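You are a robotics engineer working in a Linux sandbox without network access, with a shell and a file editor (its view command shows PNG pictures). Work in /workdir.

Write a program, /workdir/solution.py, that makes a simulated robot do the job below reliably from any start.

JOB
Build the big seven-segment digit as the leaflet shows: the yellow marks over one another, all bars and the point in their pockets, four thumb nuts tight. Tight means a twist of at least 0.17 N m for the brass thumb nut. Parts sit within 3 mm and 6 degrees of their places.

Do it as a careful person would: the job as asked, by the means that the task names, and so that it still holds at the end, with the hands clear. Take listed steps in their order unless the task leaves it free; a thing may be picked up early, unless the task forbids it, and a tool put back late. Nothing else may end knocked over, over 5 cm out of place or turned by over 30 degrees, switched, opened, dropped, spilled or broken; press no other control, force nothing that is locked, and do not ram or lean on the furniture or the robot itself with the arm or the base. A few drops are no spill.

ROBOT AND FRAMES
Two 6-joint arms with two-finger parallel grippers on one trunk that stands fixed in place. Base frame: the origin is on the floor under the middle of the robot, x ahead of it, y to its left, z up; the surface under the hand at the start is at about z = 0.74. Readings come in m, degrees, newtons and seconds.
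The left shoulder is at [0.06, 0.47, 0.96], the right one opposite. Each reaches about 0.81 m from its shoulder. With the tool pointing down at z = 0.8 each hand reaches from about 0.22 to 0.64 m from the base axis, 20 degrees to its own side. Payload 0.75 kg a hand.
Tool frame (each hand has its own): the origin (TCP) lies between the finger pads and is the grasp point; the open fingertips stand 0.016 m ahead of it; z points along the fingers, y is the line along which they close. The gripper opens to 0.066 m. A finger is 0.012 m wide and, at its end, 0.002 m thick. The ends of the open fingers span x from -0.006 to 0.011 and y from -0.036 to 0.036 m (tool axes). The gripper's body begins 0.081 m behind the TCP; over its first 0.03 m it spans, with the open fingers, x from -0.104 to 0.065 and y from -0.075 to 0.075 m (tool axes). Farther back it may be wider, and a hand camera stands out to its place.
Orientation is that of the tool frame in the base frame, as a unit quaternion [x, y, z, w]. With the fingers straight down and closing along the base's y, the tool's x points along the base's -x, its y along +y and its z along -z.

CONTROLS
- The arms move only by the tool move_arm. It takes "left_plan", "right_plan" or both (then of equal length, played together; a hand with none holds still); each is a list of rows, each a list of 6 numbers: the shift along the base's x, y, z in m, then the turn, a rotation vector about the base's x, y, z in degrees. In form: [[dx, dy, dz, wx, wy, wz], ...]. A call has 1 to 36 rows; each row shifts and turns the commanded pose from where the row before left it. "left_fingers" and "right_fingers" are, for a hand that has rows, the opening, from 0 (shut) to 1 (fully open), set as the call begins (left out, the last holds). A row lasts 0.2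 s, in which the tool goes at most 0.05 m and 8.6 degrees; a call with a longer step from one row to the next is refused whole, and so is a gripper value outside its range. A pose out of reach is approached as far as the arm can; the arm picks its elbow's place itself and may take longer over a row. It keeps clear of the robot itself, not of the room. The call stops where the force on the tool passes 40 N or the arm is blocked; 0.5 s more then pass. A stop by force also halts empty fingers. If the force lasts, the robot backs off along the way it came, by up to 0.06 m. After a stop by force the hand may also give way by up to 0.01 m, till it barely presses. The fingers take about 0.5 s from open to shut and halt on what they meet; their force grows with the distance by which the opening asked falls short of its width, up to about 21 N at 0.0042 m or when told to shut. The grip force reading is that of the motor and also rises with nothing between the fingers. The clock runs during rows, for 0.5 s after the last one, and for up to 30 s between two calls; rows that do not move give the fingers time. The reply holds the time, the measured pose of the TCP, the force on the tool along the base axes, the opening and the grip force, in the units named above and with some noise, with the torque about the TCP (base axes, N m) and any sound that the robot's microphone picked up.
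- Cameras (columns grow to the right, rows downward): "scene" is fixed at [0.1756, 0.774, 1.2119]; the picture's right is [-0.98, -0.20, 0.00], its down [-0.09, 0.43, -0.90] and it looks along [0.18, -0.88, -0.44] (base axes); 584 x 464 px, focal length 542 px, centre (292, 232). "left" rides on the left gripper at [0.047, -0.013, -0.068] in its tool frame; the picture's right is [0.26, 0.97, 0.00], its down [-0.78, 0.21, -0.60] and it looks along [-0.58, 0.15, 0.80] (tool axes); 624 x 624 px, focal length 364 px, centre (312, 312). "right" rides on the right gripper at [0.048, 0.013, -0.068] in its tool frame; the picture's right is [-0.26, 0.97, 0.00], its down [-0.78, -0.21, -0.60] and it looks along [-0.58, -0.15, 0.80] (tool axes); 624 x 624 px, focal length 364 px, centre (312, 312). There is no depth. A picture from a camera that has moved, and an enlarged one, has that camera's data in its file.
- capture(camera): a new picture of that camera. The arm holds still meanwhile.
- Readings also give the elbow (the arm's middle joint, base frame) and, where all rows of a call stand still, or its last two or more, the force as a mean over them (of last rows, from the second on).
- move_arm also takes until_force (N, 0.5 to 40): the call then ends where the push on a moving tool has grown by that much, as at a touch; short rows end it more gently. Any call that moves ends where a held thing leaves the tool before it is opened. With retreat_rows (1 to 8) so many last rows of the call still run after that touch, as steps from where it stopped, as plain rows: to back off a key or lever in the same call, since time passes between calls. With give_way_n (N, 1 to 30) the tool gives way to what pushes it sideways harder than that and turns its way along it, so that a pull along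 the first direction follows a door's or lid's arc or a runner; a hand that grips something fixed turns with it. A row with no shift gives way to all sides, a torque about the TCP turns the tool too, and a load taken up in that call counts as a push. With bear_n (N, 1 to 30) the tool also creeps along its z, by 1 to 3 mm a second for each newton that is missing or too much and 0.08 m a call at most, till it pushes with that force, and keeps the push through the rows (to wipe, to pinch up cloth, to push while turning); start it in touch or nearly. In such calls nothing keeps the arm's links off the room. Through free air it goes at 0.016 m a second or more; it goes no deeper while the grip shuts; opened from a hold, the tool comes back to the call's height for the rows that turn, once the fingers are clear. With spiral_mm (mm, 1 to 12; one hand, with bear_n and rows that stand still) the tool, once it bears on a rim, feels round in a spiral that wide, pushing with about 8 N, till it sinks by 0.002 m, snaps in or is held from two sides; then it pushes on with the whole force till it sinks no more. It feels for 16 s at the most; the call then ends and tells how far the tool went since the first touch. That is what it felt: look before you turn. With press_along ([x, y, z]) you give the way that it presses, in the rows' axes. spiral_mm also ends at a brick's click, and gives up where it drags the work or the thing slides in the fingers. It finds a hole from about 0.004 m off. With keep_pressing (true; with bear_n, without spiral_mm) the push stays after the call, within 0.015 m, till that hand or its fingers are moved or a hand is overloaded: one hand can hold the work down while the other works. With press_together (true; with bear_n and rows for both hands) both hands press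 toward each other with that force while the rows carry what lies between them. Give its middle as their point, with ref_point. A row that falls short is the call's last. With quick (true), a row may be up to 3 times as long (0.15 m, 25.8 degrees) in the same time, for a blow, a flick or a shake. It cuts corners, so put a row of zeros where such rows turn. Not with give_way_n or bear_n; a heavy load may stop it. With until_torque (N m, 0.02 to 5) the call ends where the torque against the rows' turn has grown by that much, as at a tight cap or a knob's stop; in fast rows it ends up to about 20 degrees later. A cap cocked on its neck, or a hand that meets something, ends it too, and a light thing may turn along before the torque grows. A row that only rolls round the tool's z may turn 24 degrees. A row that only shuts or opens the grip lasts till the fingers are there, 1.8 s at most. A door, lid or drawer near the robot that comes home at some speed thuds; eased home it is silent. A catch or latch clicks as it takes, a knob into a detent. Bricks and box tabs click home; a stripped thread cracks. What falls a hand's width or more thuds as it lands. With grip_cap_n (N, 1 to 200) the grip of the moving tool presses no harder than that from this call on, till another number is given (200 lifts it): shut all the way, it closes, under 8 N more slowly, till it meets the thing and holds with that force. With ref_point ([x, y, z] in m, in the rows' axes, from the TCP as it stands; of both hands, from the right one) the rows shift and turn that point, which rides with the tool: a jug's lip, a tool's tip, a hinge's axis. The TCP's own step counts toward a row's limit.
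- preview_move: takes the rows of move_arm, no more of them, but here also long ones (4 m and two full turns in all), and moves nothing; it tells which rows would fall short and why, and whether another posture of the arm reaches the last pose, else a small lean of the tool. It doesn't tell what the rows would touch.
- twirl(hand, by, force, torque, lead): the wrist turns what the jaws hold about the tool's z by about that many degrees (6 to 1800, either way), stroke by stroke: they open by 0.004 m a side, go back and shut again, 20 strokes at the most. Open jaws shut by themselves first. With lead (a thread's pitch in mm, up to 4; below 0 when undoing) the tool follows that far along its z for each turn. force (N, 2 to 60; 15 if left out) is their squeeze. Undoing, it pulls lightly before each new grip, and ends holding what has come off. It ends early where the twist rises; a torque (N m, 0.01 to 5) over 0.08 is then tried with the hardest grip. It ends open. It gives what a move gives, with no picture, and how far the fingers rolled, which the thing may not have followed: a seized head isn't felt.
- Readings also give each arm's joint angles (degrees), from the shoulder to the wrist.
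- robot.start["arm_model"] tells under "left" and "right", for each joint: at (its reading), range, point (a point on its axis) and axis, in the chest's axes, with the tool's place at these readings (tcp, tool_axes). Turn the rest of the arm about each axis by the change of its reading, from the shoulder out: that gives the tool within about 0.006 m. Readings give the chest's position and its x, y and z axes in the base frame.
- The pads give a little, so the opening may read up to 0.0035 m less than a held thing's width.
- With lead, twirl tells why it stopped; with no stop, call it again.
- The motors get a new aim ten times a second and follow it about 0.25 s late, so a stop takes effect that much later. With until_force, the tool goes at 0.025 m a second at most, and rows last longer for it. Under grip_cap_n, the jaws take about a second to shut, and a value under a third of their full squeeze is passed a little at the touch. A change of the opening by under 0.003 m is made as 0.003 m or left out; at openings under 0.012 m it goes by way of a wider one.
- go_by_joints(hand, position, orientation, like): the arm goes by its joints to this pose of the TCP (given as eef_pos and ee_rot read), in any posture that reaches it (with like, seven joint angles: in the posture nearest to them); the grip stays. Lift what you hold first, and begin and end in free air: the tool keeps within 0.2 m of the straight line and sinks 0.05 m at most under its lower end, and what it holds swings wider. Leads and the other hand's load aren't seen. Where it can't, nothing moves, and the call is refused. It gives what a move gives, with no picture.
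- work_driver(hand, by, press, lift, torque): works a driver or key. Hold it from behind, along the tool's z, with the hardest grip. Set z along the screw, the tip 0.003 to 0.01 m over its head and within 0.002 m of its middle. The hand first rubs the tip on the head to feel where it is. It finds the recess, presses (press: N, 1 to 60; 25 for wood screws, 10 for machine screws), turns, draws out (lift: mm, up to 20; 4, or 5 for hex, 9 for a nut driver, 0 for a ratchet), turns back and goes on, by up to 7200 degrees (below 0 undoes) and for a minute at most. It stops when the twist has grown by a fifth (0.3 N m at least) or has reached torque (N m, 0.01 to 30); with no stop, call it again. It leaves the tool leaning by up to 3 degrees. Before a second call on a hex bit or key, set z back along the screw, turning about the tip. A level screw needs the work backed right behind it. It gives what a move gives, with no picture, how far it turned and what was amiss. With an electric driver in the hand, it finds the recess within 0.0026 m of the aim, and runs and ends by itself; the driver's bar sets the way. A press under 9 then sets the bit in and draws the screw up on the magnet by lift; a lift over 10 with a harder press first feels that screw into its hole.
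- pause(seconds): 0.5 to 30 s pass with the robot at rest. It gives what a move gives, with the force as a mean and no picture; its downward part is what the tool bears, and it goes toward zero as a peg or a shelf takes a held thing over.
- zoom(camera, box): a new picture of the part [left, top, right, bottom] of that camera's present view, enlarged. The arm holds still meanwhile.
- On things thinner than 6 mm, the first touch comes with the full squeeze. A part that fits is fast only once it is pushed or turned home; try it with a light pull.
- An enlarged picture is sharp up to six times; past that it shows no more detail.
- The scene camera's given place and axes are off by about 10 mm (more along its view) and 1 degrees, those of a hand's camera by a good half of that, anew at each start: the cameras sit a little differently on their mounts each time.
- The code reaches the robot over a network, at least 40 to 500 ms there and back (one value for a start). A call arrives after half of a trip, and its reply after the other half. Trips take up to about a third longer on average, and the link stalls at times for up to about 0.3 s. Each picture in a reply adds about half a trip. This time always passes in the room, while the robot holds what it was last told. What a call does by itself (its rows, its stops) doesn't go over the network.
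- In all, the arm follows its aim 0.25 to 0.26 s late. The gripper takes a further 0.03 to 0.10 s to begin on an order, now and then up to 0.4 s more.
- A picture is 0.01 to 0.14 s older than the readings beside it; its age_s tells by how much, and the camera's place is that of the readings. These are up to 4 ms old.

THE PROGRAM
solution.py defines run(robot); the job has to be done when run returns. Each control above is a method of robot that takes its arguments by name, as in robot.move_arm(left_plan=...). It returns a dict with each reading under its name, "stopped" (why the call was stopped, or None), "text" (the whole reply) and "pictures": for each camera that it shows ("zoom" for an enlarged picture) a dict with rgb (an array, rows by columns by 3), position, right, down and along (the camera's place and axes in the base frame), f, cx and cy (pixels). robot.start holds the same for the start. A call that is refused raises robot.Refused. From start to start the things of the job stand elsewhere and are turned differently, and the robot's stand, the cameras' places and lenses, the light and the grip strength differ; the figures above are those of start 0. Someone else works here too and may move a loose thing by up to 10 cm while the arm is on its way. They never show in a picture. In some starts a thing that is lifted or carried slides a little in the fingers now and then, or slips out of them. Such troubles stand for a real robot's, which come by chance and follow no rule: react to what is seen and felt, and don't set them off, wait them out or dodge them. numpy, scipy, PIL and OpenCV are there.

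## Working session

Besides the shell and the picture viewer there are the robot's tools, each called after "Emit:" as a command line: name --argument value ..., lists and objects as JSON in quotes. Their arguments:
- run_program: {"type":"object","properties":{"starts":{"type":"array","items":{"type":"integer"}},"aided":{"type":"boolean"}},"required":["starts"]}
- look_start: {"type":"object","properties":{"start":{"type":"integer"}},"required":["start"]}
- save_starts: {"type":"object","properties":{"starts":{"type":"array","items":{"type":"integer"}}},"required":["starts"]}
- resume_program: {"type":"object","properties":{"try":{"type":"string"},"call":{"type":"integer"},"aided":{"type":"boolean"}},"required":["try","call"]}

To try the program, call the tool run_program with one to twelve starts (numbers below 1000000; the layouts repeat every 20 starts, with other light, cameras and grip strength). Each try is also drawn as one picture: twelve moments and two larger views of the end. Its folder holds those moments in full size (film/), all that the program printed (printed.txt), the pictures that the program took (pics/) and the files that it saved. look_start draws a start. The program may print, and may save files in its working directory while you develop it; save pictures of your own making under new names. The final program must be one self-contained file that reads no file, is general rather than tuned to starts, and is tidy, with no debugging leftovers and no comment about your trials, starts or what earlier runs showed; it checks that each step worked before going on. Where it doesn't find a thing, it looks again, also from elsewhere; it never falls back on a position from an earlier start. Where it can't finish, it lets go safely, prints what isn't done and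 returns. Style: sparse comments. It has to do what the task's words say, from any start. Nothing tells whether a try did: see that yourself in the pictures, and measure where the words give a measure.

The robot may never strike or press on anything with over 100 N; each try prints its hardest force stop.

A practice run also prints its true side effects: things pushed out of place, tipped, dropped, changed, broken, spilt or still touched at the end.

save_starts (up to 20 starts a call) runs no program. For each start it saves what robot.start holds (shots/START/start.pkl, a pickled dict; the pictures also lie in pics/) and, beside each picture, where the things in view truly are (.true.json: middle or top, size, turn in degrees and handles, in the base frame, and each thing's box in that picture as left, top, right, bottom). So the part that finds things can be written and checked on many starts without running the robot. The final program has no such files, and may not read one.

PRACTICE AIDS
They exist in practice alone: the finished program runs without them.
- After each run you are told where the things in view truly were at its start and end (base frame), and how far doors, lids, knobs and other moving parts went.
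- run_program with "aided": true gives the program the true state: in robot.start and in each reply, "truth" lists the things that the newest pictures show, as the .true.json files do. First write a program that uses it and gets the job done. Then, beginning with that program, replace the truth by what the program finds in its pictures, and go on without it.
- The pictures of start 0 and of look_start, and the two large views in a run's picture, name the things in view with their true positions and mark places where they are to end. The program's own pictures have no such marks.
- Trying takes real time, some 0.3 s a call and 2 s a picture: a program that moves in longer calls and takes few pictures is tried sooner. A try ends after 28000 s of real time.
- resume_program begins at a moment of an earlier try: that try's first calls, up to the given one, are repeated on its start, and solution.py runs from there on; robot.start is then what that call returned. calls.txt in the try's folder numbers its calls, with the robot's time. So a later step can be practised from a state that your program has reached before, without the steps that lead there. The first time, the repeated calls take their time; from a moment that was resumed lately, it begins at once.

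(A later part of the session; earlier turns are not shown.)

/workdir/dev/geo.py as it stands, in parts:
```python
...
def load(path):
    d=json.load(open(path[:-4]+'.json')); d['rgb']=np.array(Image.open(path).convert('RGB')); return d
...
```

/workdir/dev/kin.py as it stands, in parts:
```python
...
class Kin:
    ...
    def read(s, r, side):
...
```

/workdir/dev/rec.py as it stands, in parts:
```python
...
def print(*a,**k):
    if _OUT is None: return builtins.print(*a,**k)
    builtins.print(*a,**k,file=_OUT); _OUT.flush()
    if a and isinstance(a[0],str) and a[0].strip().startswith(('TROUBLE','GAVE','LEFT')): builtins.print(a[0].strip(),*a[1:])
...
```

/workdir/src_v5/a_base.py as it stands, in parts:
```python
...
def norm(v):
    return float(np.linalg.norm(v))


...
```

```bash
cd /workdir && cat dev/t_true.py; echo ------; cat dev/t_tr2.py; echo ------; python3 dev/t_true.py 039 | cut -c1-200
```

```text
import glob,re,sys,ast
for d in sorted(glob.glob('/workdir/runs/'+sys.argv[1]+'_*')):
    t=open(d+'/out.txt').read(); first={}; o=[]
    for b in t.split('\nstrokes ')[1:]:
        for tag,seat,n,r,turned,tw in re.findall(r'TRUE (\w+) (\[.*?\]) (\[.*?\]) (\[.*?\]) (\d+) (\S+)',b):
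            n,r=ast.literal_eval(n),ast.literal_eval(r)
            if not n: o.append('?'+tag); continue
            y=n[0][0]-(r[0] if r else -90)
            if tag=='before': first.setdefault(seat,y)
            elif seat in first: o.append('%s%3d: %+4d° %4s %.2f%s'%(b.split()[0][0],float(b.split()[1]),(first[seat]-y+180)%360-180,turned,float(tw),'' if r else '*'))
    print(d[-3:],' | '.join(o))
------
import pickle,glob,re,sys,numpy as np
for d in sorted(glob.glob('../runs/'+sys.argv[1]+'_*')):
    L=pickle.load(open(d+'/log.pkl','rb')); t=open(d+'/out.txt').read()
    starts=[(int(re.search(r'c(\d+)',b).group(1)),b) for b in t.split('\nstrokes ')[1:]]
    seq={}
    for i,(n,k,r) in enumerate(L):
        if n not in('capture','zoom'): continue
        T=r.get('truth',[]); ref=[x['yaw'] for x in T if 'board' in x['name']]
        for x in T:
            if 'nut' in x['name'] and .805<x['centre'][2]<.821 and ref:
                key=(x['centre'][0]>[y for y in T if 'board' in y['name']][0]['centre'][0], x['centre'][1]>[y for y in T if 'board' in y['name']][0]['centre'][1])
                seq.setdefault(key,[]).append((i,x['yaw']-ref[0],x['centre'][2]))
    for key,s in seq.items():
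        y0=s[0][1]; out=[]; 
        for i,y,z in s:
            v=round((y0-y+180)%360-180)
            if not out or abs(out[-1][1]-v)>0: out.append((i,v))
        blk=[b for c,b in starts if s[0][0]-6<=c<=s[0][0]+12]
        tw=re.findall(r'tw (\S+) as (\S+)',blk[0])[-3:] if blk else ''
        print(d[-3:],key,blk and blk[0].split()[1],'z0',s[0][2],[v for i,v in out[-7:]],' '.join('/'.join(x) for x in tw))
------
612 ?before | ?after | r-22:  +29° 2505 0.34 | r  0:  +11° 2535 0.25 | ?before | ?after
613 ?before | ?after | r-22:  +22° 2415 0.28 | l  0:  +19° 2265 0.39 | ?before | ?after
614 l-37:   +4° 2820 0.18 | ?before | ?after | ?before | ?after | r  0:  +11° 2265 0.29
615 ?before | ?after | ?before | ?after | r  0:  +13° 2205 0.37 | r  0:  +22° 2235 0.49
616 l-30:  +28° 2280 0.32 | r-22:  +24° 2265 0.48 | ?before | ?after | ?before | ?after
617 ?before | ?after | r-30:  +23° 2250 0.46 | l  0:  +85° 2415 0.34 | r  0:  +22° 2235 0.48
618 l-22:  +18° 2295 0.31 | ?before | ?after | l  0:  +17° 2235 0.39 | ?before | ?after
619 r-37:  +12° 2205 0.26 | ?before | ?after | r  0:  +10° 2235 0.35 | ?before | ?after
623 ?before | ?after | ?before | ?after | l  0:  -43° 2505 0.43 | r  0:  +19° 2265 0.26
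624 ?before | ?after | ?before | ?after | l  0:  +21° 2265 0.50 | r  0:  +22° 2235 0.20
626 ?before | ?after | r-30:   +7° 2610 0.19 | ?before | ?after | r  0:  +12° 2325 0.29
630 ?before | ?after | r-37:  +17° 2220 0.45 | ?before | ?after | r  0:  +17° 2265 0.13
```

```bash
cd /workdir && cat src/i_hand.py && cat src/b_arm.py
```

```text
LEVERS = (0.05, 0.05, 0.02)
FINGER_TINT, BASE_TINT = (0.09, 0.2), (0.03, 0.05)


def valid(q):
    return np.isfinite(q).all(-1)


@functools.lru_cache(None)
def orientations(yaws, pitches, rolls=(0,)):
    return np.array([frame(rotation=pointing(*angles)) for angles in itertools.product(yaws, pitches, rolls)])


class Hand(Arm):
    """An arm with its camera and its load, moving among the things of the world."""

    def __init__(self, robot, side, world):
        super().__init__(robot, side)
        self.world, self.lens = world, robot.start['pictures'][side]
        self.held, self.grip, self.origin, self.parked, self.calibrated = None, None, None, False, False
        self.gains = np.ones(3)
        self.balance(self.placed(self.lens).finger_colour(), FINGER_TINT, 0.8)

    def balance(self, colour, usual, share=1.0):
        """Takes out the camera's colour cast, judged by a surface whose usual tint is known."""
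        warm, dry = share * (np.array(tint(colour)) - usual)
        self.gains = self.gains * np.exp([-warm, 0, dry])

    def placed(self, data, q=None, width=None):
        """The picture with its camera at the place that the calibration gives."""
        q = self.refined(self.q, camera_pose(data) @ inv(self.nominal_mount), 2e-4) if q is None else q
        tool, width = self.pose_at(q), self.width if width is None else width
        fingers = [moved_planes(tool, planes) for planes in finger_solids(round(width, 4))]
        picture = Picture(data, self.gains, tool @ self.mount, fingers)
        picture.q, picture.data, picture.tool, picture.width = q, data, tool, width
        return picture

    def snap(self, middle=None, radius=0.0):
        """A picture; with a middle, an enlarged one of what lies within the radius."""
        whole = self.placed(self.lens, self.q)
        half = 1e3 if middle is None else max(52, radius * whole.focal / max(whole.local(middle)[2], 0.01))
        if half > 0.4 * whole.size.min():
            data = self.robot.capture(camera=self.side)['pictures'][self.side]
        else:
            pixel = np.clip(whole.project(middle), half, whole.size - half)
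            part = np.r_[pixel - half, pixel + half].round().astype(int).tolist()
            data = self.robot.zoom(camera=self.side, box=part)['pictures']['zoom']
        note(side=self.side, q=self.q, width=self.width, things=describe(self.world), held=self.held and (self.held.shape.name, self.grip))  #dbg
        return self.placed(data)

    def outline(self):
        load = []
        if self.held:
            (x0, y0, z0), (x1, y1, z1) = self.held.shape.corners.min(0) / MM, self.held.shape.corners.max(0) / MM
            load = [apply(self.grip, block(x0, x1, y0, y1, z0, z1))]
        return Outline(self.width, load)

    def travel(self, q):
        """Goes to these joint positions on the lowest path that is free."""
        if not valid(q):
            raise Trouble('the ' + self.side + ' arm cannot reach that far')
        room = self.world.gauge(self.outline(), self.held) if self.world.things else lambda pose: 1
        needed = min(0.018, room(self.pose) - 2 * MM, room(self.pose_at(q)) - 2 * MM)
        detours = [[end - np.radians(lift) * np.eye(6)[1] for end in (self.q, q)] for lift in (0, 4, 8, 13, 20)]
        tucked = [np.r_[end[0], np.radians([-8, 98]), end[3:]] for end in (self.q, q)]
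        best = None
        for stops in detours + [[detours[2][0], *tucked, detours[2][1]]]:
            path = [self.q, *stops, q]
            least = min(room(self.pose_at(between)) for a, b in itertools.pairwise(path)
                        for between in np.linspace(a, b, 2 + int(np.abs(b - a) @ (40, 40, 30, 15, 15, 9))))
            if best is None or least > best[0]:
                best = least, [b for a, b in itertools.pairwise(path) if norm(b - a) > 1e-6]
            if least > needed:
                break
        if best[0] < min(needed, 0.004):
            raise Trouble('no free path for the ' + self.side + ' hand')
        self.parked = False
        self.through(best[1], 0.75 if self.held else 1)

    def open_wide(self):
        if self.width < FULL_OPENING - 0.004:
            self.fingers(FULL_OPENING)

    def park(self):
        if not self.parked:
            self.travel(self.solve(frame((0.25, 0.45 * self.sign, 1.0), pointing(0))))
            self.parked = True
        if not self.synced:
            self.synchronise()

    def lift(self, height):
        """Goes straight up, as far as the arm reaches."""
        rises = np.linspace(0, height, 2 + int(max(height, 0) / 0.008))[1:]
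        path = list(itertools.takewhile(valid, self.solve(np.array([moved(self.pose, EZ * rise) for rise in rises]))))
        if path and height > 0:
            self.through(path)

    def viewpoints(self, target, distance, turned):
        """Joint positions from which the camera sees the target past the fingers, and how obliquely."""
        sight = unit([-0.29, 0.075 * self.sign, 0.95])
        poses = moved(turned @ frame(-self.mount[:3, 3] - distance * sight), target)
        q, oblique = self.solve(poses), np.degrees(np.arccos(-turned[:, 2, :3] @ sight))
        keep = valid(q) & (q[:, 2] > 0.55) & (np.abs(q[:, 5]) < 2.7) & (oblique < 44)
        return q[keep], oblique[keep]

    def look(self, target, distance, radius=None, unlike=None):
        """A picture of the target from above, or None; with `unlike`, from another side than that eye's."""
        q, oblique = self.viewpoints(target, distance, orientations(range(-180, 180, 15), range(-40, 41, 10), (-15, 0, 15)))
        cost = np.abs(q - self.q) @ (1, 1, 1, 0.6, 0.6, 0.3) + (oblique / 20) ** 2
        if unlike is not None:
            cost += [8 * ramp(angle((self.pose_at(one) @ self.mount)[:3, 3] - target, unlike - target), 35, 10) for one in q]
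        room = self.world.gauge(self.outline(), self.held)
        for one in q[np.argsort(cost)[:60]]:
            if room(self.pose_at(one)) > 0.015:
                self.travel(one)
                return self.snap() if radius is None else self.snap(target, radius)
        return None

    def error(self, goal, at):
        return gap(goal @ frame(at), self.pose @ frame(at))

    def height(self, goal, at):
        return -self.error(goal, at)[2]

    def sink(self, goal, at, height, tolerance, levers=LEVERS, touching=False):
        """Lowers the tool's point `at` along the goal's vertical, to this height over it; False if it is held up."""
        push = 0.0
        for step in range(45):
            error = self.error(goal, at)
            above, aside = -error[2] - height, norm(error[:2]) + levers[2] * abs(error[5]) / 2
            note(err=error.copy(), lag=push, phase='touch' if touching else 'sink')  #dbg
            if above < 0.8 * MM and (aside < tolerance + step * 3e-5 or above < -2 * MM):
                return True
            feed = np.clip((0.9 if touching else 0.6) * above, 1.5 * MM, 15 * MM)
            feed *= above > 0.8 * MM and aside < tolerance + 0.2 * above + step * 3e-5
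            care = 1 if above < 0.012 else 0.4
            self.nudge(np.r_[error[:2], -feed, error[3:]], at, levers, push * (feed > 0), care, touching)
            progress = self.error(goal, at)[2] - error[2]
            if feed and progress < 0.5 * feed and (self.force[2] > 6 or push > 3.5 * MM):
                note(err=self.error(goal, at), lag=push, phase='held')  #dbg
                return False
            if feed:
                push = push + MM if progress < 0.5 * feed else max(0.0, push - 0.5 * progress)
        return False

    def settle(self, goal, at, tolerance):
        for _ in range(4):
            error = self.error(goal, at)
            if norm(error[:3] * (1, 1, 0.7)) < tolerance:
                break
            self.nudge(error, at, LEVERS, care=0.5)

    def ease(self, goal, at, rise, levers):
        """Takes the load off what holds it up, and back over the goal."""
        error = self.error(goal, at)
        self.nudge(np.r_[error[:2], rise, error[3:]], at, levers, touching=True)

    def pass_rim(self, goal, at, height, spread, levers, attempts):
        """Gets the load past a rim that it may meet at this height, by setting it down at one spot after another."""
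        for attempt in attempts:
            aim = moved(goal, turn(EZ, 137.5 * attempt) @ EX * spread * math.sqrt(max(attempt - 1, 0)))
            self.sink(aim, at, height + 2 * MM, 0.7 * MM, levers)
            if self.sink(aim, at, height - 5 * MM, 3 * MM, levers, True) or self.height(aim, at) < height - 2.4 * MM:
                return True
            error = self.error(aim, at)  #dbg
            self.ease(aim, at, 3 * MM, levers)
            print(f'[{(-error[2] - height) * 1e3:.1f} {error[0] * 1e3:.1f},{error[1] * 1e3:.1f}]', end='')  #dbg
        return False


DOWN = np.diag([-1.0, 1.0, -1.0])
LINKS = np.array([[0, 0, 0], [0.05955, 0, 0.3], [0, 0, 0.3], [0, 0, 0], [0, 0, 0], [0, 0, 0.1998]])
LOWEST = np.radians([-170, -100, 26, -170, 15, -170])
HIGHEST = np.radians([170, 66, 170, 170, 122, 170])
PLAY = np.radians([0.27, 0.64, 0.36, 0, 0, 0.42])
FLICK = np.radians([0, 0, 0, 0, 0, 1.3])
SOFTNESS = np.radians([0, 0.15, 0.135, 0.7, 0.35, 0])
WEIGHTS = np.array([7.8, 8.8, 7.8])
FULL_OPENING = 0.066


def pointing(yaw, pitch=0.0, roll=0.0):
    """A tool orientation; a positive pitch leans the fingertips toward the camera's side."""
    return turn(EZ, yaw) @ DOWN @ turn(EY, pitch) @ turn(EX, roll)


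def read_pose(reply, side):
    return frame(reply[side + '_eef_pos'], Rotation.from_quat(reply[side + '_ee_rot']).as_matrix())


def camera_pose(picture):
    left, _, right = np.linalg.svd(np.array([picture['right'], picture['down'], picture['along']]).T)
    return frame(picture['position'], left @ right)


def steps(start, end, pace=1.0):
    """Joint positions on the way to the end, close enough to be rows."""
    swing = np.abs(end - start)
    count = math.ceil(max(swing.sum() / 0.14, swing[:3].sum() / 0.06, 1e-6) / pace)
    return list(np.linspace(start, end, count + 1)[1:])


class Arm:
    """One arm. Poses are true ones: the joints' readings plus their calibrated offsets."""

    def __init__(self, robot, side):
        self.robot, self.side = robot, side
        self.sign = 1 if side == 'left' else -1
        self.shoulder = np.array(robot.start['chest position']).round(3) + [0.06, 0.47 * self.sign, 0]
        self.axes = np.array([-self.sign * EZ, EY, EY, -self.sign * EZ, EY, -self.sign * EZ])
        self.offset, self.shift, self.bias = np.zeros(6), np.zeros(3), np.zeros(6)
        self.synced, self.shut = False, False
        self.take(robot.start)
        self.command = self.q - self.sag(self.q)
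        self.aim = self.forward(self.command)
        self.nominal_mount = inv(self.forward(self.q)) @ camera_pose(robot.start['pictures'][side])
        self.mount = self.nominal_mount

    def chain(self, q):
        point, rotation, points, axes = self.shoulder, np.eye(3), [], []
        for axis, link, amount in zip(self.axes, LINKS, q):
            points.append(point)
            axes.append(rotation @ axis)
            rotation = rotation @ rot(axis * amount)
            point = point + rotation @ link
        return frame(point, rotation), np.array(points), np.array(axes)

    def forward(self, q):
        return self.chain(q)[0]

    def jacobian(self, q, at=np.zeros(3)):
        pose, points, axes = self.chain(q)
        return np.c_[np.cross(axes, apply(pose, at) - points), axes].T

    def solve(self, poses):
        """The joint readings that put the tool at each pose; not numbers where it is out of reach."""
        x, y, z = np.moveaxis(poses[..., :3, 3] - LINKS[5, 2] * poses[..., :3, 2] - self.shoulder - self.shift, -1, 0)
        upper, fore, skew = norm(LINKS[1]), LINKS[2, 2], math.atan2(LINKS[1, 0], LINKS[1, 2])
        cosine = np.clip((x * x + y * y + z * z - upper ** 2 - fore ** 2) / (2 * upper * fore), -1, 1)
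        bend, heading = np.arccos(cosine), np.arctan2(y, x)
        lean = np.arctan2(np.hypot(x, y), z) - np.arctan2(fore * np.sin(bend), upper + fore * cosine)
        wrist = np.swapaxes(spin(2, heading) @ spin(1, lean + bend), -1, -2) @ poses[..., :3, :3]
        q = np.stack([-self.sign * heading, lean - skew, bend + skew,
                      -self.sign * np.arctan2(wrist[..., 1, 2], wrist[..., 0, 2]),
                      np.arccos(np.clip(wrist[..., 2, 2], -1, 1)),
                      -self.sign * np.arctan2(wrist[..., 2, 1], -wrist[..., 2, 0])], -1) - self.offset
        return np.where(((q > LOWEST) & (q < HIGHEST)).all(-1, keepdims=True), q, np.nan)

    def pose_at(self, q):
        return moved(self.forward(q + self.offset), self.shift)

    @property
    def pose(self):
        return self.pose_at(self.q)

    def refined(self, q, measured, spread):
        """The joints near q that best explain a measured tool pose."""
        weights = np.r_[np.full(3, 1e4), np.full(3, 1 / spread)]
        system = np.r_[self.jacobian(q) * weights[:, None], np.eye(6) * 2e3]
        wanted = np.r_[gap(measured, self.forward(q)) * weights, np.zeros(6)]
        return q + np.linalg.lstsq(system, wanted, rcond=None)[0]

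    def take(self, reply):
        rounded = np.radians(np.delete(reply[self.side + '_joint angles'], 2))
        self.q = self.refined(rounded, read_pose(reply, self.side), 7e-4)
        self.width = reply[self.side + '_gripper_width']
        self.squeeze = reply[self.side + '_grasp_force']
        self.force = np.array(reply[self.side + '_force'])
        self.torque = np.array(reply[self.side + '_torque'])

    def sag(self, q):
        """How far each joint hangs from its command."""
        pose, points, axes = self.chain(q)
        centres = [(points[1] + points[2]) / 2, (points[2] + points[4]) / 2, apply(pose, -0.11 * EZ)]
        torques = [sum(weight * np.cross(EZ, centre - points[joint]) @ axes[joint]
                       for weight, centre, last in zip(WEIGHTS, centres, (1, 3, 5)) if joint <= last) for joint in range(6)]
        return SOFTNESS * torques + self.bias

    def synchronise(self):
        """Sets the commanded pose outright, so that it is known exactly."""
        pose = self.forward(self.command)
        try:
            self.take(self.robot.go_by_joints(
                hand=self.side, position=pose[:3, 3].tolist(), orientation=Rotation.from_matrix(pose[:3, :3]).as_quat().tolist(),
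                like=np.insert(np.degrees(self.command), 2, 0).tolist()))
            self.aim, self.synced = pose, True
        except self.robot.Refused:
            pass

    def row_to(self, pose):
        """The next row, in the robot's own resolution, so that rounding does not add up."""
        step = gap(pose, self.aim)
        row = np.r_[step[:3].round(4), np.degrees(step[3:]).round(2)]
        self.aim = nudged(self.aim, np.r_[row[:3], np.radians(row[3:])])
        return row

    def send(self, commands, **options):
        """Plays joint commands as rows."""
        for first in range(0, len(commands), 36):
            plan = np.array([self.row_to(self.forward(q)) for q in commands[first:first + 36]])
            try:
                reply = self.robot.move_arm(**{self.side + '_plan': plan.tolist()}, **options)
                self.take(reply)
                self.command, stopped = commands[first + len(plan) - 1], reply['stopped']
            except self.robot.Refused as refusal:
                stopped = refusal
            note(side=self.side, q=self.q, c=self.command, sag=self.sag(self.q))  #dbg
            if stopped or np.abs(self.q - self.command).max() > np.radians(9):
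                self.command, self.synced = self.q - self.sag(self.q), False
                self.aim = self.forward(self.command)
                raise Trouble(f'the {self.side} arm stopped ({stopped or "it fell short"})')

    def resting_command(self):
        return np.where(PLAY > 0, self.q - self.sag(self.q), self.command)

    def grip_option(self, opening):
        self.shut = opening == 0
        return {self.side + '_fingers': float(min(opening / FULL_OPENING, 1))}

    def through(self, waypoints, pace=1.0, play=(PLAY, PLAY), opening=None):
        """Goes through these joint positions, with the sag and the joints' play (backward, forward) taken up."""
        if not np.isfinite(waypoints).all():
            raise Trouble('the ' + self.side + ' arm cannot reach that far')
        commands = [self.command] + [self.resting_command()] * 3 * (opening is not None)
        for before, q in zip([self.q, *waypoints], waypoints):
            way = np.clip((q - before) / np.radians(0.1), -1, 1)
            commands += steps(commands[-1], q - self.sag(q) + way * np.where(way < 0, *play), pace)
        self.send(commands[1:] + commands[-1:], **({} if opening is None else self.grip_option(opening)))

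    def nudge(self, error, at, levers, push=0.0, care=1.0, touching=False):
        """One step that takes the tool's point `at` through this error.

        Joints that stick land only roughly, so they are held in the middle of their play unless they are needed.
        Small turns are only followed along with a larger one, hence the flick of the last joint.
        """
        weights = np.r_[1, 1, 0.6, levers]
        jacobian = self.jacobian(self.q + self.offset, at) * weights[:, None]
        scatter = (care * np.radians([0.1, 0.05, 0.13, 0, 0, 0]) * np.linalg.norm(jacobian, axis=0)) ** 2
        best = None
        for turning, shoulder, elbow in itertools.product((0, 1), repeat=3):
            free = np.array([turning, shoulder or push > 0, elbow, 1, 1, 1])
            change = np.linalg.lstsq(np.r_[jacobian * free, np.eye(6) * 0.01], np.r_[error * weights, np.zeros(6)], rcond=None)[0]
            cost = norm(jacobian @ change - error * weights) ** 2 + scatter @ free
            if best is None or cost < best[0]:
                best = cost, change, np.r_[(np.sign(change) * free)[:5], 1]
        _, change, way = best
        if push > 0:
            change[1], way[1] = max(change[1], 0) + push / np.hypot(*(self.pose[:2, 3] - self.shoulder[:2])), 1
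        command = self.q + change - self.sag(self.q) + PLAY * way
        self.send(steps(self.command, command - FLICK) + [command])
        if not touching:
            self.bias[3:5] += 0.25 * (self.q - self.command - self.sag(self.q))[3:5]

    def fingers(self, opening):
        """Sets the opening with the arm at rest, and waits till the fingers are there or grip."""
        rest = self.resting_command()
        for _ in range(4):
            self.send([rest] * 2, **self.grip_option(opening))
            if abs(self.width - min(opening, FULL_OPENING)) < 0.004 or (self.shut and self.squeeze > 12):
                return
```

```bash
cd /workdir && python3 - <<'E'
import re
for run,idx in (('039_start614',0),('039_start626',1)):
    t=open(f'runs/{run}/out.txt').read()
    b=t.split('\nstrokes ')[1:][idx]
    L=b.split('\n')
    print(run,L[0])
    for l in L[-24:]: print(l[:260])
E
```

```text
039_start614 left -37.5 60 22 c643 [474.9 -40.7] -1.1
   2340 nut s0.59 [-0.  -0.2 -0.1] z55.2 [(-70.0, 0.811)][-0.6 -0.4 0.1 0.2 -0.0 -0.1] tw 0.07 as 0.5 w22.8 [-0.0 0.5 0.0 -0.1 0.2 0.0] [-6.7  4.3  1.5] [0.74 0.26] 
   2370 [0.0 0.1 -0.5 0.2 -0.1 0.1] tw 0.10 as 0.1 w23.8 [-0.2 0.4 -0.2 -0.3 0.5 0.2] [-5.6  4.   0.8] [0.8  0.32] 
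   2400 [-0.2 -0.1 0.2 0.2 0.2 0.0] tw 0.01 as 0.3 w22.4 [0.1 0.2 1.0 -0.2 0.6 0.2] [-6.4  4.6  1.1] [0.87 0.54] 
   2430 [0.2 1.8 -0.2 0.2 0.3 -0.1] tw 0.06 as 1.0 w22.4 [-0.2 0.8 -0.0 -0.3 0.7 0.2] [-4.2  3.8  0.5] [0.77 0.41] 
   2460 nut s0.67 [ 0.3  0.1 -0.1] z54.8 [(155.0, 0.811)][-0.7 0.4 -1.1 0.4 0.1 0.1] tw 0.05 as 0.6 w23.8 [-0.4 1.0 -0.9 -0.1 0.7 0.3] [-6.5  3.9  0.6] [0.85 0.52] 
   2490 [-0.2 1.4 -1.0 0.1 0.3 -0.1] tw -0.01 as 0.7 w22.4 [-0.2 1.3 -0.7 -0.2 0.3 0.2] [-6.   5.8  1.4] [0.77 0.31] 
   2520 [-0.6 -0.1 -0.2 0.1 -0.1 0.1] tw 0.06 as 0.8 w22.4 [-0.1 0.9 -0.2 -0.0 0.7 0.3] [ 0.4 -1.6  0.2] [0.77 0.27] 
   2550 [-0.1 -0.6 0.3 0.1 -0.0 -0.1] tw 0.07 as 0.4 w23.8 [0.3 0.3 0.8 -0.3 0.4 0.2] [-3.7  2.3 -0.6] [0.84 0.44] 
   2580 nut s0.68 [-0.6  0.1 -0.4] z54.4 [(33.0, 0.811)][-0.7 -0.2 -1.1 0.3 -0.1 -0.1] tw 0.18 as 0.5 w22.4 [-0.4 0.2 -0.8 0.0 0.4 0.2] [-6.8  4.2  1. ] [0.96 0.58] 
   2610 [0.2 1.3 0.4 0.2 -0.1 0.1] tw 0.18 as 1.6 w22.4 [0.1 -0.4 0.6 -0.1 0.3 0.2] [-6.4  5.2  1.7] [0.83 0.37] 
   2640 [0.6 1.4 -0.6 0.2 0.3 0.1] tw 0.16 as 0.9 w22.4 [-0.4 0.6 -0.0 -0.0 0.4 0.3] [-7.9  5.6  1.4] [0.89 0.5 ] 
   2670 [-0.5 0.2 0.3 0.2 -0.1 -0.0] tw 0.14 as 1.9 w22.4 [0.0 0.1 -0.3 -0.1 0.4 0.2] [-4.5  2.8  1.1] [0.81 0.38] 
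   2700 nut s0.60 [0.5 0.2 0.4] z54.8 [(19.0, 0.811)][-0.0 0.4 0.2 0.3 -0.1 0.2] tw 0.13 as 0.5 w22.4 [0.1 0.5 0.8 -0.1 0.4 0.2] [-3.1  1.9  0.8] [0.86 0.45] 
   2730 [0.9 2.4 -0.7 -0.0 0.2 0.2] tw 0.17 as 0.2 w22.4 [0.3 -0.0 -0.2 -0.1 0.2 0.1] [-5.3  4.   1.8] [0.75 0.19] 
   2760 [0.3 -0.2 1.0 0.1 0.3 -0.1] tw 0.15 as 0.2 w22.4 [0.4 -0.2 1.4 -0.6 0.2 0.2] [-8.1  5.2  1.7] [0.83 0.54] 
   2790 [-0.4 1.3 -0.4 0.2 0.3 0.0] tw 0.12 as 1.4 w22.4 [0.3 0.0 0.0 -0.1 0.5 0.4] [-8.8  6.6  1.9] [0.77 0.47] firm 0
nut s0.89 [-0.4  0.1  0.1] z54.8 
TRUE after [92, 48] [(18.0, 0.811)] [-91.0] 2820 0.18
A nut is down after 7.8 turns of the fingers, with a twist of up to 0.18 N m.
base s0.85 n74 [-0.9 1.0 -0.1 0.0 0.0 -0.5] 
nut [92.0, -48.0] c873 left relay 4.1 tilt 0 0,0 pick s0.90 [-0.3 -0.1 0.1 0.4 0.2 0.4] err [1.1 -0.4 1.2 0.1 -0.4 0.3] w22.4/21
  grip s0.94 n80 [0.3 -0.0 1.3 -0.2 2.6 2.3] in [1.2 -1.1 -0.7 -0.2 -0.4 -0.4]  grip s0.95 n81 [0.2 -0.0 -0.1 0.1 0.7 2.0] off [1.3 -1.3 -0.8 -0.8 -0.8 1.6] 
nut [92.0, -48.0] c896 right final 1.5 tilt 0 23,23 pick s0.95 [-0.1 -0.7 -1.0 -0.1 -0.1 1.3] err [0.2 0.9 1.3 0.2 -0.1 0.1] w24.1/21
  grip s0.89 n86 [0.1 0.3 0.2 0.2 0.1 -0.2] base s0.80 n60 [-0.2 0.1 -0.3 -0.1 0.0 -0.1] |in [0.2 0.1 -0.4 0.1 -0.3 -0.2]  grip s0.91 n88 [-0.0 0.1 0.1 -0.1 -0.4 -0.3] off [0.2 0.0 -0.2 -0.0 0.0 -0.6] sits s0.94 n103 [-0.4 -0.2 0.6 -0.4 0.1 1.9] 
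039_start626 right -30.0 90 38 c932 [491.7 -31.1] -1.0
   2070 [0.5 -0.1 -0.1 0.2 0.1 -0.2] tw 0.06 as 0.1 w23.9 [0.5 0.1 -0.1 -0.4 -0.1 0.1] [-1.3 -1.2  1. ] [0.63 0.11] 
   2100 [-0.1 1.4 -0.8 0.2 0.1 0.2] tw 0.10 as 1.5 w22.5 [-0.2 -0.3 -0.8 -0.3 -0.2 -0.0] [-3.8 -4.3  1.2] [0.81 0.34] 
   2130 nut s0.86 [ 0.1  0.  -0.1] z54.7 [(141.0, 0.811)][-0.2 1.2 0.5 0.2 0.3 0.2] tw 0.08 as 0.4 w23.7 [0.6 0.2 1.0 0.0 -0.2 0.1] [-8.6 -6.8  1.7] [0.91 0.61] 
   2160 [-1.0 -0.5 0.2 0.0 0.2 -0.1] tw 0.15 as 0.7 w22.4 [-0.8 -0.7 0.4 -0.1 0.3 0.0] [-2.7 -2.4  1.5] [0.8  0.44] 
   2190 [-1.5 1.2 0.5 0.0 0.2 -0.0] tw 0.05 as 0.9 w22.3 [-0.6 -0.4 0.5 -0.2 -0.1 0.2] [-6.3 -4.9  1.6] [0.73 0.4 ] 
   2220 [-0.7 0.9 -1.0 0.2 0.1 0.2] tw 0.14 as 1.2 w22.4 [-1.1 -0.7 -0.9 -0.4 0.2 0.1] [-4.2 -2.9  1.2] [0.8  0.39] 
   2250 nut s0.83 [ 0.2 -0.1  0.1] z54.7 [(96.0, 0.811)][0.6 0.5 1.2 -0.1 0.0 0.0] tw -0.01 as 0.8 w22.4 [0.1 -0.3 1.0 -0.1 -0.0 0.3] [-7.5 -5.2  1. ] [0.86 0.65] 
   2280 [-0.5 -1.2 -0.4 0.1 0.4 -0.2] tw -0.04 as 0.4 w22.5 [-0.8 -0.7 -0.1 -0.6 0.1 0.4] [-4.1 -3.   0. ] [0.83 0.56] 
   2310 [-1.7 0.6 -1.0 -0.2 0.1 -0.1] tw -0.05 as 0.5 w22.8 [-0.6 -0.5 -0.9 -0.5 -0.1 0.3] [-3.5 -2.6 -0.8] [0.77 0.37] 
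   2340 [0.9 0.7 0.4 0.1 0.1 -0.2] tw -0.05 as 1.2 w22.8 [-0.3 -0.3 0.4 -0.2 -0.3 0.1] [-8.  -6.8  1.9] [0.93 0.75] 
   2370 nut s0.86 [ 0.1 -0.1  0.1] z54.7 [(92.0, 0.811)][-1.1 -1.2 -0.4 -0.0 0.4 0.0] tw -0.02 as 0.7 w22.8 [-0.5 -0.7 -0.1 -0.6 -0.0 0.1] [-4.4 -2.8  0.4] [0.86 0.6 ] 
   2400 [-0.8 -0.4 0.0 0.0 0.3 0.1] tw -0.11 as 0.1 w22.8 [-0.4 -0.7 0.4 -0.4 -0.1 0.4] [-4.  -3.2  0.7] [0.84 0.59] 
   2430 [-0.8 0.2 -0.5 0.0 0.4 -0.0] tw -0.07 as 1.1 w22.8 [-0.9 -0.8 -0.2 -0.3 0.2 0.3] [-8.4 -6.8  2.2] [0.94 0.77] 
   2460 [-1.9 -0.3 -0.3 0.1 0.4 -0.1] tw -0.04 as 1.2 w22.8 [-0.3 -0.3 -0.3 -0.5 0.1 0.2] [-4.7 -4.3  1.3] [0.8  0.46] 
   2490 nut s0.85 [0.2 0.  0.2] z54.7 [(91.0, 0.811)][-0.8 -0.4 0.1 -0.2 0.0 0.0] tw -0.01 as 0.7 w22.8 [0.1 -0.4 0.3 -0.5 -0.0 0.3] [-5.2 -3.8  0.4] [0.67 0.23] 
   2520 [0.7 0.2 -0.2 0.2 0.2 0.0] tw -0.10 as 0.7 w22.7 [0.3 -0.2 0.5 -0.3 -0.1 0.5] [-6.2 -4.8  1. ] [0.84 0.53] 
   2550 [-1.6 0.0 -0.7 0.1 0.3 0.1] tw 0.01 as 0.6 w22.8 [-0.3 -0.5 -0.4 -0.4 -0.0 0.3] [-4.5 -3.8  0.3] [0.78 0.35] 
   2580 [0.4 0.5 0.1 -0.0 0.3 -0.1] tw -0.03 as 1.5 w22.8 [-0.6 -0.6 0.2 -0.2 0.1 0.4] [-5.7 -4.6  0.9] [0.96 0.76] firm 0
nut s0.90 [-0.1 -0.1  0.4] z54.9 
TRUE after [92, -48] [(91.0, 0.811)] [-90.0] 2610 0.19
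A nut is down after 7.2 turns of the fingers, with a twist of up to 0.19 N m.
base s0.88 n44 [-0.0 -0.4 -0.1 -0.0 -0.0 0.4] 
nut [-92.0, 48.0] c1099 left final 0.1 tilt 0 0,0 pick s0.87 [-0.2 0.3 0.3 0.0 0.3 0.5] err [0.5 -0.2 1.0 -0.1 -0.6 -0.3] w22.4/21
  grip s0.83 n66 [0.6 0.0 0.1 -0.5 1.2 1.4] base s0.83 n93 [0.1 0.1 -0.0 0.0 -0.0 0.1] [-0.3 -1.0,1.6][-0.8 -0.5,0.2][-0.4 -0.8,0.6]|in [-0.2 -0.8 0.4 -0.2 0.1 -0.2]  grip s0.88 n70 [0.1 0.0 -0.3 -0.3 0.1 1.5] off [-0.3 -0.7 0.1 0.1 -0.1 1.4] sits s0.89 n90 [0
```

```bash
cd /workdir && cat src/n_job.py src/z_run.py; cat dev/full.py; cat dev/rec.py; cat dev/mk.sh dev/mkr.sh dev/final.sh
```

```text
class Place:
    def __init__(self, shape, x, y, z, yaw=0):
        self.shape, self.seat = shape, frame(np.array([x, y, z]) * MM, turn(EZ, yaw))


# The leaflet's steps; within a step the far places come first, while there is most room for a leaning hand.
STEPS = [
    ('the four spacers', [Place(SPACER, x, y, 12) for x, y, _ in STUDS / MM]),
    ('the lamp board', [Place(BOARD, 0, 0, 32)]),
    ('the reflector', [Place(REFLECTOR, 0, 0, 34.4)]),
    ('the cross bars', [Place(BAR, x, y, 34.4, 90) for x, y in CROSS_BARS]),
    ('the upright bars and the point', [Place(BAR, x, y, 34.4) for x, y in UPRIGHT_BARS] + [Place(POINT, *POINT_PLACE, 34.4)]),
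    ('the four tight nuts', [Place(NUT, x, y, THREAD_TOP / MM) for x, y, _ in STUDS / MM]),
]
PATIENCE = 14
MISHAPS = (Trouble, ValueError, IndexError, cv2.error)


class Inspector(Tightener):
    """Keeps track of which places are filled."""

    def occupant(self, place):
        return next((thing for thing in self.world.all(place.shape)
                     if thing.seat is not None and norm(thing.seat[:2, 3] - place.seat[:2, 3]) < 0.008), None)

    def done(self, place):
        thing = self.occupant(place)
        return thing is not None and (thing.shape is not NUT or thing.tight)

    def missing(self, shape):
        return sum(place.shape is shape and not self.occupant(place) for _, places in STEPS for place in places)

    def things_at(self, place):
        spot = apply(self.world.base, place.seat[:3, 3])
        reach = np.inf if place.shape in PLATES else 0.012
        return [thing for thing in self.world.all(place.shape) if norm((thing.middle - spot)[:2]) < reach]

    def seat_shown(self, place, picture):
        """The seat on which a picture shows a part in this place, or None, and how well the part's edges were found."""
        shape, world = place.shape, self.world
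        seats = [seat for drop in (0, 3, 6) for seat in turned(moved(place.seat, -EZ * drop * MM), (0, 10, 20))]
        spread, others = (0.8, 0.8, 2.5, 2, 2, 8 if shape is NUT else 1), world.solids(*self.things_at(place))
        fit = max((Fit(shape, [picture], world.base @ seat, spread, FINE, others, glow=1 if shape.paint == RED else 0.1)
                   for seat in (seats if shape is NUT else seats[:1])), key=lambda fit: fit.support)
        off = gap(inv(world.base) @ fit.pose, place.seat)
        print(f'sits s{fit.support:.2f} n{fit.matches:.0f}', E6(off), end=' ')  #dbg
        seen = fit.support > 0.57 and fit.matches > 15 and norm(off[:2]) < 3 * MM
        tilt, height = (2, 3.2 * MM) if shape in PLATES else (7, 4.5 * MM if shape.paint == RED else np.inf)
        level = tilt_of(fit.pose) < tilt and abs(off[2]) < height
        return moved(place.seat, EZ * off[2] * (shape is NUT)) if seen and level else None, fit

    def audit(self, place, picture=None):
        """Finds out whether a place is filled, from this picture or from close by, and notes it."""
        world, large = self.world, place.shape in PLATES
        seat, fit = self.seat_shown(place, picture) if picture else (None, None)
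        middle, eye = apply(world.base @ place.seat, place.shape.middle), None
        for _ in range(2):
            picture = seat is None and self.look(middle, 0.26 if large else 0.16, unlike=eye)
            if picture:
                if not large:
                    self.check_base(picture)
                (seat, fit), eye = self.seat_shown(place, picture), picture.eye
                if 0 < fit.support < 0.35 and fit.matches > 30 * fit.support:
                    break
        thing = self.occupant(place)
        if seat is None:
            world.forget(thing)
        elif thing is None:
            world.forget(*self.things_at(place))
            thing = Thing(place.shape, world.base @ seat)
            thing.seat = seat
            thing.turned = turning_done(thing)
            world.things.append(thing)
        return seat is not None

    def review(self, places):
        """Looks over these places once more; any that turns out empty is open again."""
        picture = self.look(self.world.topmost.middle, 0.22)
        if picture:
            self.check_base(picture)
        for place in places:
            self.audit(place, picture)


class Builder(Inspector):
    """Works through the leaflet, and takes a new look whenever something has gone wrong."""

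    def __init__(self, robot):
        super().__init__(robot)
        self.setbacks, self.busy_at = 0, None

    def plan(self, thing, place, planner=plan_next):
        return planner(self.hands, self.world, thing, self.world.base @ place.seat, hover_of(thing.shape) + 0.008, self.setbacks)

    def choose(self, place):
        """The loose part that is easiest to bring to a place."""
        world, best = self.world, (np.inf, None)

        def remoteness(thing):
            return norm(thing.middle - apply(world.base, place.seat[:3, 3])) + 0.3 * world.failures_near(thing.middle, 0.015)
        for thing in sorted(world.loose(place.shape), key=remoteness):
            plan = self.plan(thing, place)
            best = min(best, (plan.cost + 10 * remoteness(thing) if plan else np.inf, thing), key=lambda entry: entry[0])
            if plan and plan.cost < 3.5:
                break
        if not best[1] and not world.loose(place.shape):
            raise Trouble('no ' + place.shape.name + ' is to be found')
        return best[1] or min(world.loose(place.shape), key=remoteness)

    def fetch(self, place):
        """Picks up a part for this place; gives the plan for it."""
        world = self.world
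        if not world.loose(place.shape):
            self.search(place.shape, world.base[:3, 3] if self.busy_at is None else self.busy_at, 1, 44)
        thing = self.choose(place)
        self.busy_at = thing.middle
        thing, picture = self.examine(thing)
        plan = self.plan(thing, place)
        if not plan:
            world.forget(thing)
            raise Trouble('the ' + place.shape.name + ' cannot be brought to its place')
        print(f'\n{place.shape.name}', (place.seat[:2, 3] * 1e3).round().tolist(), f'c{len(LOG) + BASECALL[0]}', plan.hand.side, 'final' if plan.final else 'relay', f'{plan.cost:.1f} tilt {tilt_of(thing.pose):.0f} {180 - tilt_of(thing.pose @ plan.grasp):.0f},{180 - tilt_of(plan.goal @ plan.grasp):.0f}', end=' ')  #dbg
        if plan.final and place.shape in PLATES:
            hand = self.use(plan.hand)
            hand.open_wide()
            hand.travel(hand.solve(moved(plan.goal @ plan.grasp, EZ * hover_of(place.shape))))
            self.check_base(hand.snap())
            plan.goal = world.base @ place.seat
        self.pick(thing, plan, picture)
        return plan

    def put_aside(self, hand, place):
        plan = self.setbacks % 3 and self.plan(hand.held, place, plan_relay)
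        if plan:
            self.deliver(plan)
        else:
            self.put_back(hand)

    def advance(self, place):
        """One leg of the work on a place."""
        holders = [hand for hand in self.hands if hand.held]
        if holders:
            self.put_aside(holders[0], place)
            self.relocate_base()
        elif self.occupant(place):
            self.tighten(self.occupant(place), self.setbacks)
        else:
            plan = self.fetch(place)
            self.deliver(plan)
            if plan.final and not self.audit(place, plan.hand.snap()):
                self.busy_at = plan.goal[:3, 3]
                raise Trouble('the ' + place.shape.name + ' does not sit in its place')

    def withdraw(self, hand):
        """Gets a hand out of whatever it was doing, straight upward."""
        if hand.held and hand.width < 0.006:
            self.world.forget(hand.held)
            hand.held, self.busy_at = None, hand.pose[:3, 3] * (1, 1, 0) + EZ * TRAY
        with contextlib.suppress(Trouble):
            if hand.shut and not hand.held and hand.width > 0.006:
                hand.fingers(hand.width + 0.012)
        with contextlib.suppress(Trouble):
            hand.lift(TRAY + 0.11 - apply(hand.pose, FINGERTIP)[2])
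        if not hand.synced:
            hand.synchronise()

    def recover(self, place):
        for hand in self.hands:
            self.withdraw(hand)
        if place and not any(hand.held for hand in self.hands):
            if self.relocate_base() or place.shape in PLATES:
                self.audit(place)
            if self.busy_at is not None and not self.occupant(place):
                self.world.failures.append(self.busy_at)
                self.search(place.shape, self.busy_at, self.missing(place.shape), 5)

    def persist(self, action, place=None):
        """Does one thing; tells whether it went well, and if not, gets ready for another try."""
        try:
            action()
            return True
        except MISHAPS as trouble:
            print('\nTROUBLE', str(trouble)[:90], f'c{len(LOG) + BASECALL[0]}', '' if isinstance(trouble, Trouble) else __import__('traceback').format_exc()[-700:])  #dbg
            self.setbacks += 1
            if self.setbacks > PATIENCE:
                raise Trouble(str(trouble)) from trouble
            with contextlib.suppress(*MISHAPS):
                self.recover(place)
            return False

    def fill(self, places):
        for _ in range(12 * len(places) + PATIENCE):
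            waiting = [place for place in places if not self.done(place)]
            if not waiting:
                return
            place = waiting[self.setbacks // 4 % len(waiting)]
            if self.persist(lambda: self.advance(place), place) and self.done(place):
                self.setbacks = 0
        raise Trouble('the work does not get on')

    def build(self):
        while not self.persist(self.prepare):
            pass
        for _, places in STEPS:
            checkpoint(self, f'step{[p for _, p in STEPS].index(places)}')  #dbg
            self.fill(places)
        on_top = [place for _, places in STEPS[3:] for place in places]
        for _ in range(3):
            print('\nreview', f'c{len(LOG) + BASECALL[0]}')  #dbg
            if self.persist(lambda: self.review(on_top), on_top[0]) and all(map(self.done, on_top)):
                return
            self.fill(on_top)

    def finish(self):
        """Leaves both hands empty and clear of the work."""
        for hand in self.hands:
            with contextlib.suppress(*MISHAPS):
                self.withdraw(hand)
                if hand.held:
                    self.put_back(hand)
            with contextlib.suppress(*MISHAPS):
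                hand.park()


def run(robot):
    job = Builder(robot)
    try:
        job.build()
    except Trouble as trouble:
        print('Stopped:', trouble)
    finally:
        job.finish()
    left = [name for name, places in STEPS if not all(map(job.done, places))]
    print('Not done: ' + ', '.join(left) if left else 'The digit is built and its four nuts are tight.')
def main(robot):
    job=Builder(robot)
    try: job.build()
    except (Trouble,Capped) as e: print('GAVE UP',repr(e))
    job.finish()
    print('\nLEFT',[n for n,ps in STEPS if not all(job.done(p) for p in ps)],len(LOG),'calls')


import pickle, time, os
LOG=[]
CAP=[2200]
class Capped(Exception): pass
class Rec:
    def __init__(s,robot):
        s.r=robot; s.start=robot.start; s.Refused=robot.Refused
        s.add('start',{},robot.start)
    def add(s,name,kw,r):
        d={k:v for k,v in r.items() if k!='pictures'}
        d['pictures']={c:{a:b for a,b in p.items() if a!='rgb'} for c,p in r['pictures'].items()}
        LOG.append((name,kw,d))
    def __getattr__(s,name):
        def f(**kw):
            if len(LOG)==CAP[0]: LOG.append(LOG[-1]); raise Capped()
            r=getattr(s.r,name)(**kw); s.add(name,kw,r); return r
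        return f
    def save(s):
        pickle.dump(LOG,open('log.pkl','wb'))
def note(**k): LOG[-1][2].update(k)
np.set_printoptions(suppress=True,linewidth=200,precision=2)
def describe(world): return [(t.shape.name,t.pose.copy(),None if t.seat is None else t.seat.copy()) for t in world.things]
SHAPES={s.name:s for s in (BASE,BOARD,REFLECTOR,SPACER,NUT,BAR,POINT)}
def restore(world,things):
    world.things=[]
    for n,p,s in things:
        t=Thing(SHAPES[n],p); t.seat=s; world.things.append(t)
HANDKEYS='offset mount nominal_mount shift q command aim bias synced shut width parked calibrated grip origin gains'.split()
def checkpoint(job,name):
    st=dict(things=describe(job.world),call=len(LOG)-1+BASECALL[0],hands=[{k:getattr(h,k) for k in HANDKEYS}|dict(lens={k:v for k,v in h.lens.items() if k!='rgb'},held=h.held and job.world.things.index(h.held)) for h in job.hands])
    pickle.dump(st,open(f'{name}.ck','wb')); print('checkpoint',name,'call',st['call'])
BASECALL=[0]
def resumed(cls,robot,file):
    st=pickle.load(open(file,'rb')); BASECALL[0]=st['call']
    class R: pass
    old=robot.start; s=dict(old); s['pictures']={sd:h['lens']|dict(rgb=np.zeros((624,624,3),'u1')) for sd,h in zip(('left','right'),st['hands'])}
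    s.setdefault('chest position',[0,0,.96])
    for sd in ('left','right'):
        for k,v in (('_joint angles',[0,0,0,90,0,90,0]),('_eef_pos',[.3,0,1]),('_ee_rot',[0,1,0,0]),('_gripper_width',.066),('_grasp_force',0),('_force',[0,0,0]),('_torque',[0,0,0])): s.setdefault(sd+k,v)
    robot.start=s; job=cls(robot); restore(job.world,st['things'])
    for h,d in zip(job.hands,st['hands']):
        for k in HANDKEYS: setattr(h,k,d.get(k,getattr(h,k)))
        if 'gains' not in d: h.gains=np.ones(3)
        if 'aim' not in d: h.aim=h.forward(h.command)
        h.held=None if d['held'] is None else job.world.things[d['held']]
    pickle.dump(st,open('resumed.ck','wb'))
    return job
import builtins
_OUT=open('out.txt','a') if 'Builder' in globals() and not os.path.exists('lib.py') else None
def print(*a,**k):
    if _OUT is None: return builtins.print(*a,**k)
    builtins.print(*a,**k,file=_OUT); _OUT.flush()
    if a and isinstance(a[0],str) and a[0].strip().startswith(('TROUBLE','GAVE','LEFT')): builtins.print(a[0].strip(),*a[1:])
def truthshot(hand,nut,tag):
    hand.snap(nut.middle,.013); T=LOG[-1][2].get('truth',[])
    n=[x for x in T if 'nut' in x['name'] and norm(np.array(x['centre'])-nut.middle)<.04]; r=[x['yaw'] for x in T if 'reflector' in x['name'] or 'board' in x['name'] or 'base' in x['name']]
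    print('\nTRUE',tag,(nut.seat[:2,3]*1e3).round().astype(int).tolist(),[(x['yaw'],x['centre'][2]) for x in n],r[:1],round(nut.turned),round(nut.twist,2))
#!/bin/bash
cat $(ls src/*.py | grep -v z_run) dev/rec.py "$@" > solution.py
cat >> solution.py <<'F'
def run(robot):
    robot=Rec(robot)
    try: main(robot)
    finally: robot.save()
F
python3 -c "compile(open('solution.py').read(),'s','exec')"
#!/bin/bash
# mkr.sh experiment checkpoint-file
echo "CK='/workdir/runs/$2'" > /tmp/ck.py; cd /workdir; dev/mk.sh /tmp/ck.py $1
python3 -c "import pickle;print('call',pickle.load(open('/workdir/runs/$2','rb'))['call'])"
#!/bin/bash
cd /workdir
cat src/*.py | grep -v '#dbg$' > solution.py
python3 dev/lint.py solution.py
```

```bash
cd /workdir
cat runs/033_*/out.txt runs/037_*/out.txt runs/039_*/out.txt | grep '^strokes' | awk '{print $3,$4,$5}' | sort -n | uniq -c | awk '{printf "%s x(p%s r%s f%s)  ", $1,$2,$3,$4} END{print ""}'
cat > dev/t_oct.py <<'E'
import pickle,glob,sys,numpy as np
from scipy.spatial.transform import Rotation as R
rows=[]
for d in sorted(glob.glob('/workdir/runs/'+sys.argv[1]+'_*')):
    L=pickle.load(open(d+'/log.pkl','rb'))
    for i,(n,k,r) in enumerate(L):
        if n!='capture' or 'side' not in r or not .035<r.get('width',0)<.045: continue
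        s=r['side']; p=None
        for j in range(i+1,min(i+9,len(L))):
            kk,rr=L[j][1],L[j][2]
            if kk.get(s+'_fingers')==0 and rr[s+'_grasp_force']>12: p=rr; break
        if p is None: continue
        T=[x for x in r.get('truth',[]) if 'nut' in x['name'] and np.linalg.norm(np.array(x['centre'])-p[s+'_eef_pos'])<.035 and .805<x['centre'][2]<.812]
        if not T: continue
        y=R.from_quat(p[s+'_ee_rot']).as_matrix()[:,1]
        rows.append((d[-3:]+s[0],(np.degrees(np.arctan2(y[1],y[0]))-T[0]['yaw']),p[s+'_gripper_width']*1e3))
a=np.array([r[1:] for r in rows]); print(len(a))
for per in (30,36,45,60,90):
    ph=np.radians(a[:,0]*360/per); A=np.c_[np.ones(len(a)),np.cos(ph),np.sin(ph)]
    c=np.linalg.lstsq(A,a[:,1],rcond=None)[0]; print(per,c.round(2),np.std(a[:,1]-A@c).round(3))
for b in range(0,45,3):
    m=(a[:,0]%45>=b)&(a[:,0]%45<b+3); print(b,m.sum(),np.percentile(a[m,1],[10,50,90]).round(1))
E
python3 dev/t_oct.py 039
```

```text
2 x(p-45.0 r45 f15)  10 x(p-45.0 r75 f30)  5 x(p-37.5 r105 f45)  6 x(p-37.5 r60 f22)  2 x(p-37.5 r68 f22)  1 x(p-37.5 r68 f30)  3 x(p-37.5 r75 f30)  1 x(p-37.5 r90 f37)  3 x(p-37.5 r90 f38)  10 x(p-30.0 r105 f45)  4 x(p-30.0 r120 f52)  1 x(p-30.0 r75 f30)  3 x(p-30.0 r90 f38)  1 x(p-30.0 r98 f38)  1 x(p-30.0 r98 f45)  12 x(p-22.5 r120 f52)  1 x(p-22.5 r120 f53)  1 x(p-15.0 r105 f45)  7 x(p-15.0 r120 f52)  1 x(p-7.5 r120 f52)  88 x(p0.0 r300 f142)  1 x(p7.5 r120 f52)  
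122
30 [23.06  0.21 -0.19] 0.629
36 [23.08  0.05 -0.16] 0.646
45 [23.09  0.75 -0.21] 0.382
60 [23.07 -0.1   0.15] 0.645
90 [ 2.303e+01  2.200e-01 -1.000e-02] 0.64
0 10 [23.5 23.6 23.9]
3 14 [23.3 23.8 23.8]
6 5 [22.9 23.4 23.6]
9 10 [22.2 22.8 23.8]
12 3 [22.2 22.4 23. ]
15 6 [22.1 22.2 22.8]
18 8 [22.1 22.3 22.4]
21 11 [22.1 22.2 22.3]
24 10 [22.1 22.5 23.1]
27 8 [22.5 22.6 23.3]
30 10 [22.7 23.  23.4]
33 10 [22.9 23.5 23.8]
36 9 [23.7 23.8 23.8]
39 3 [23.8 23.8 23.8]
42 5 [23.8 23.9 24. ]
```

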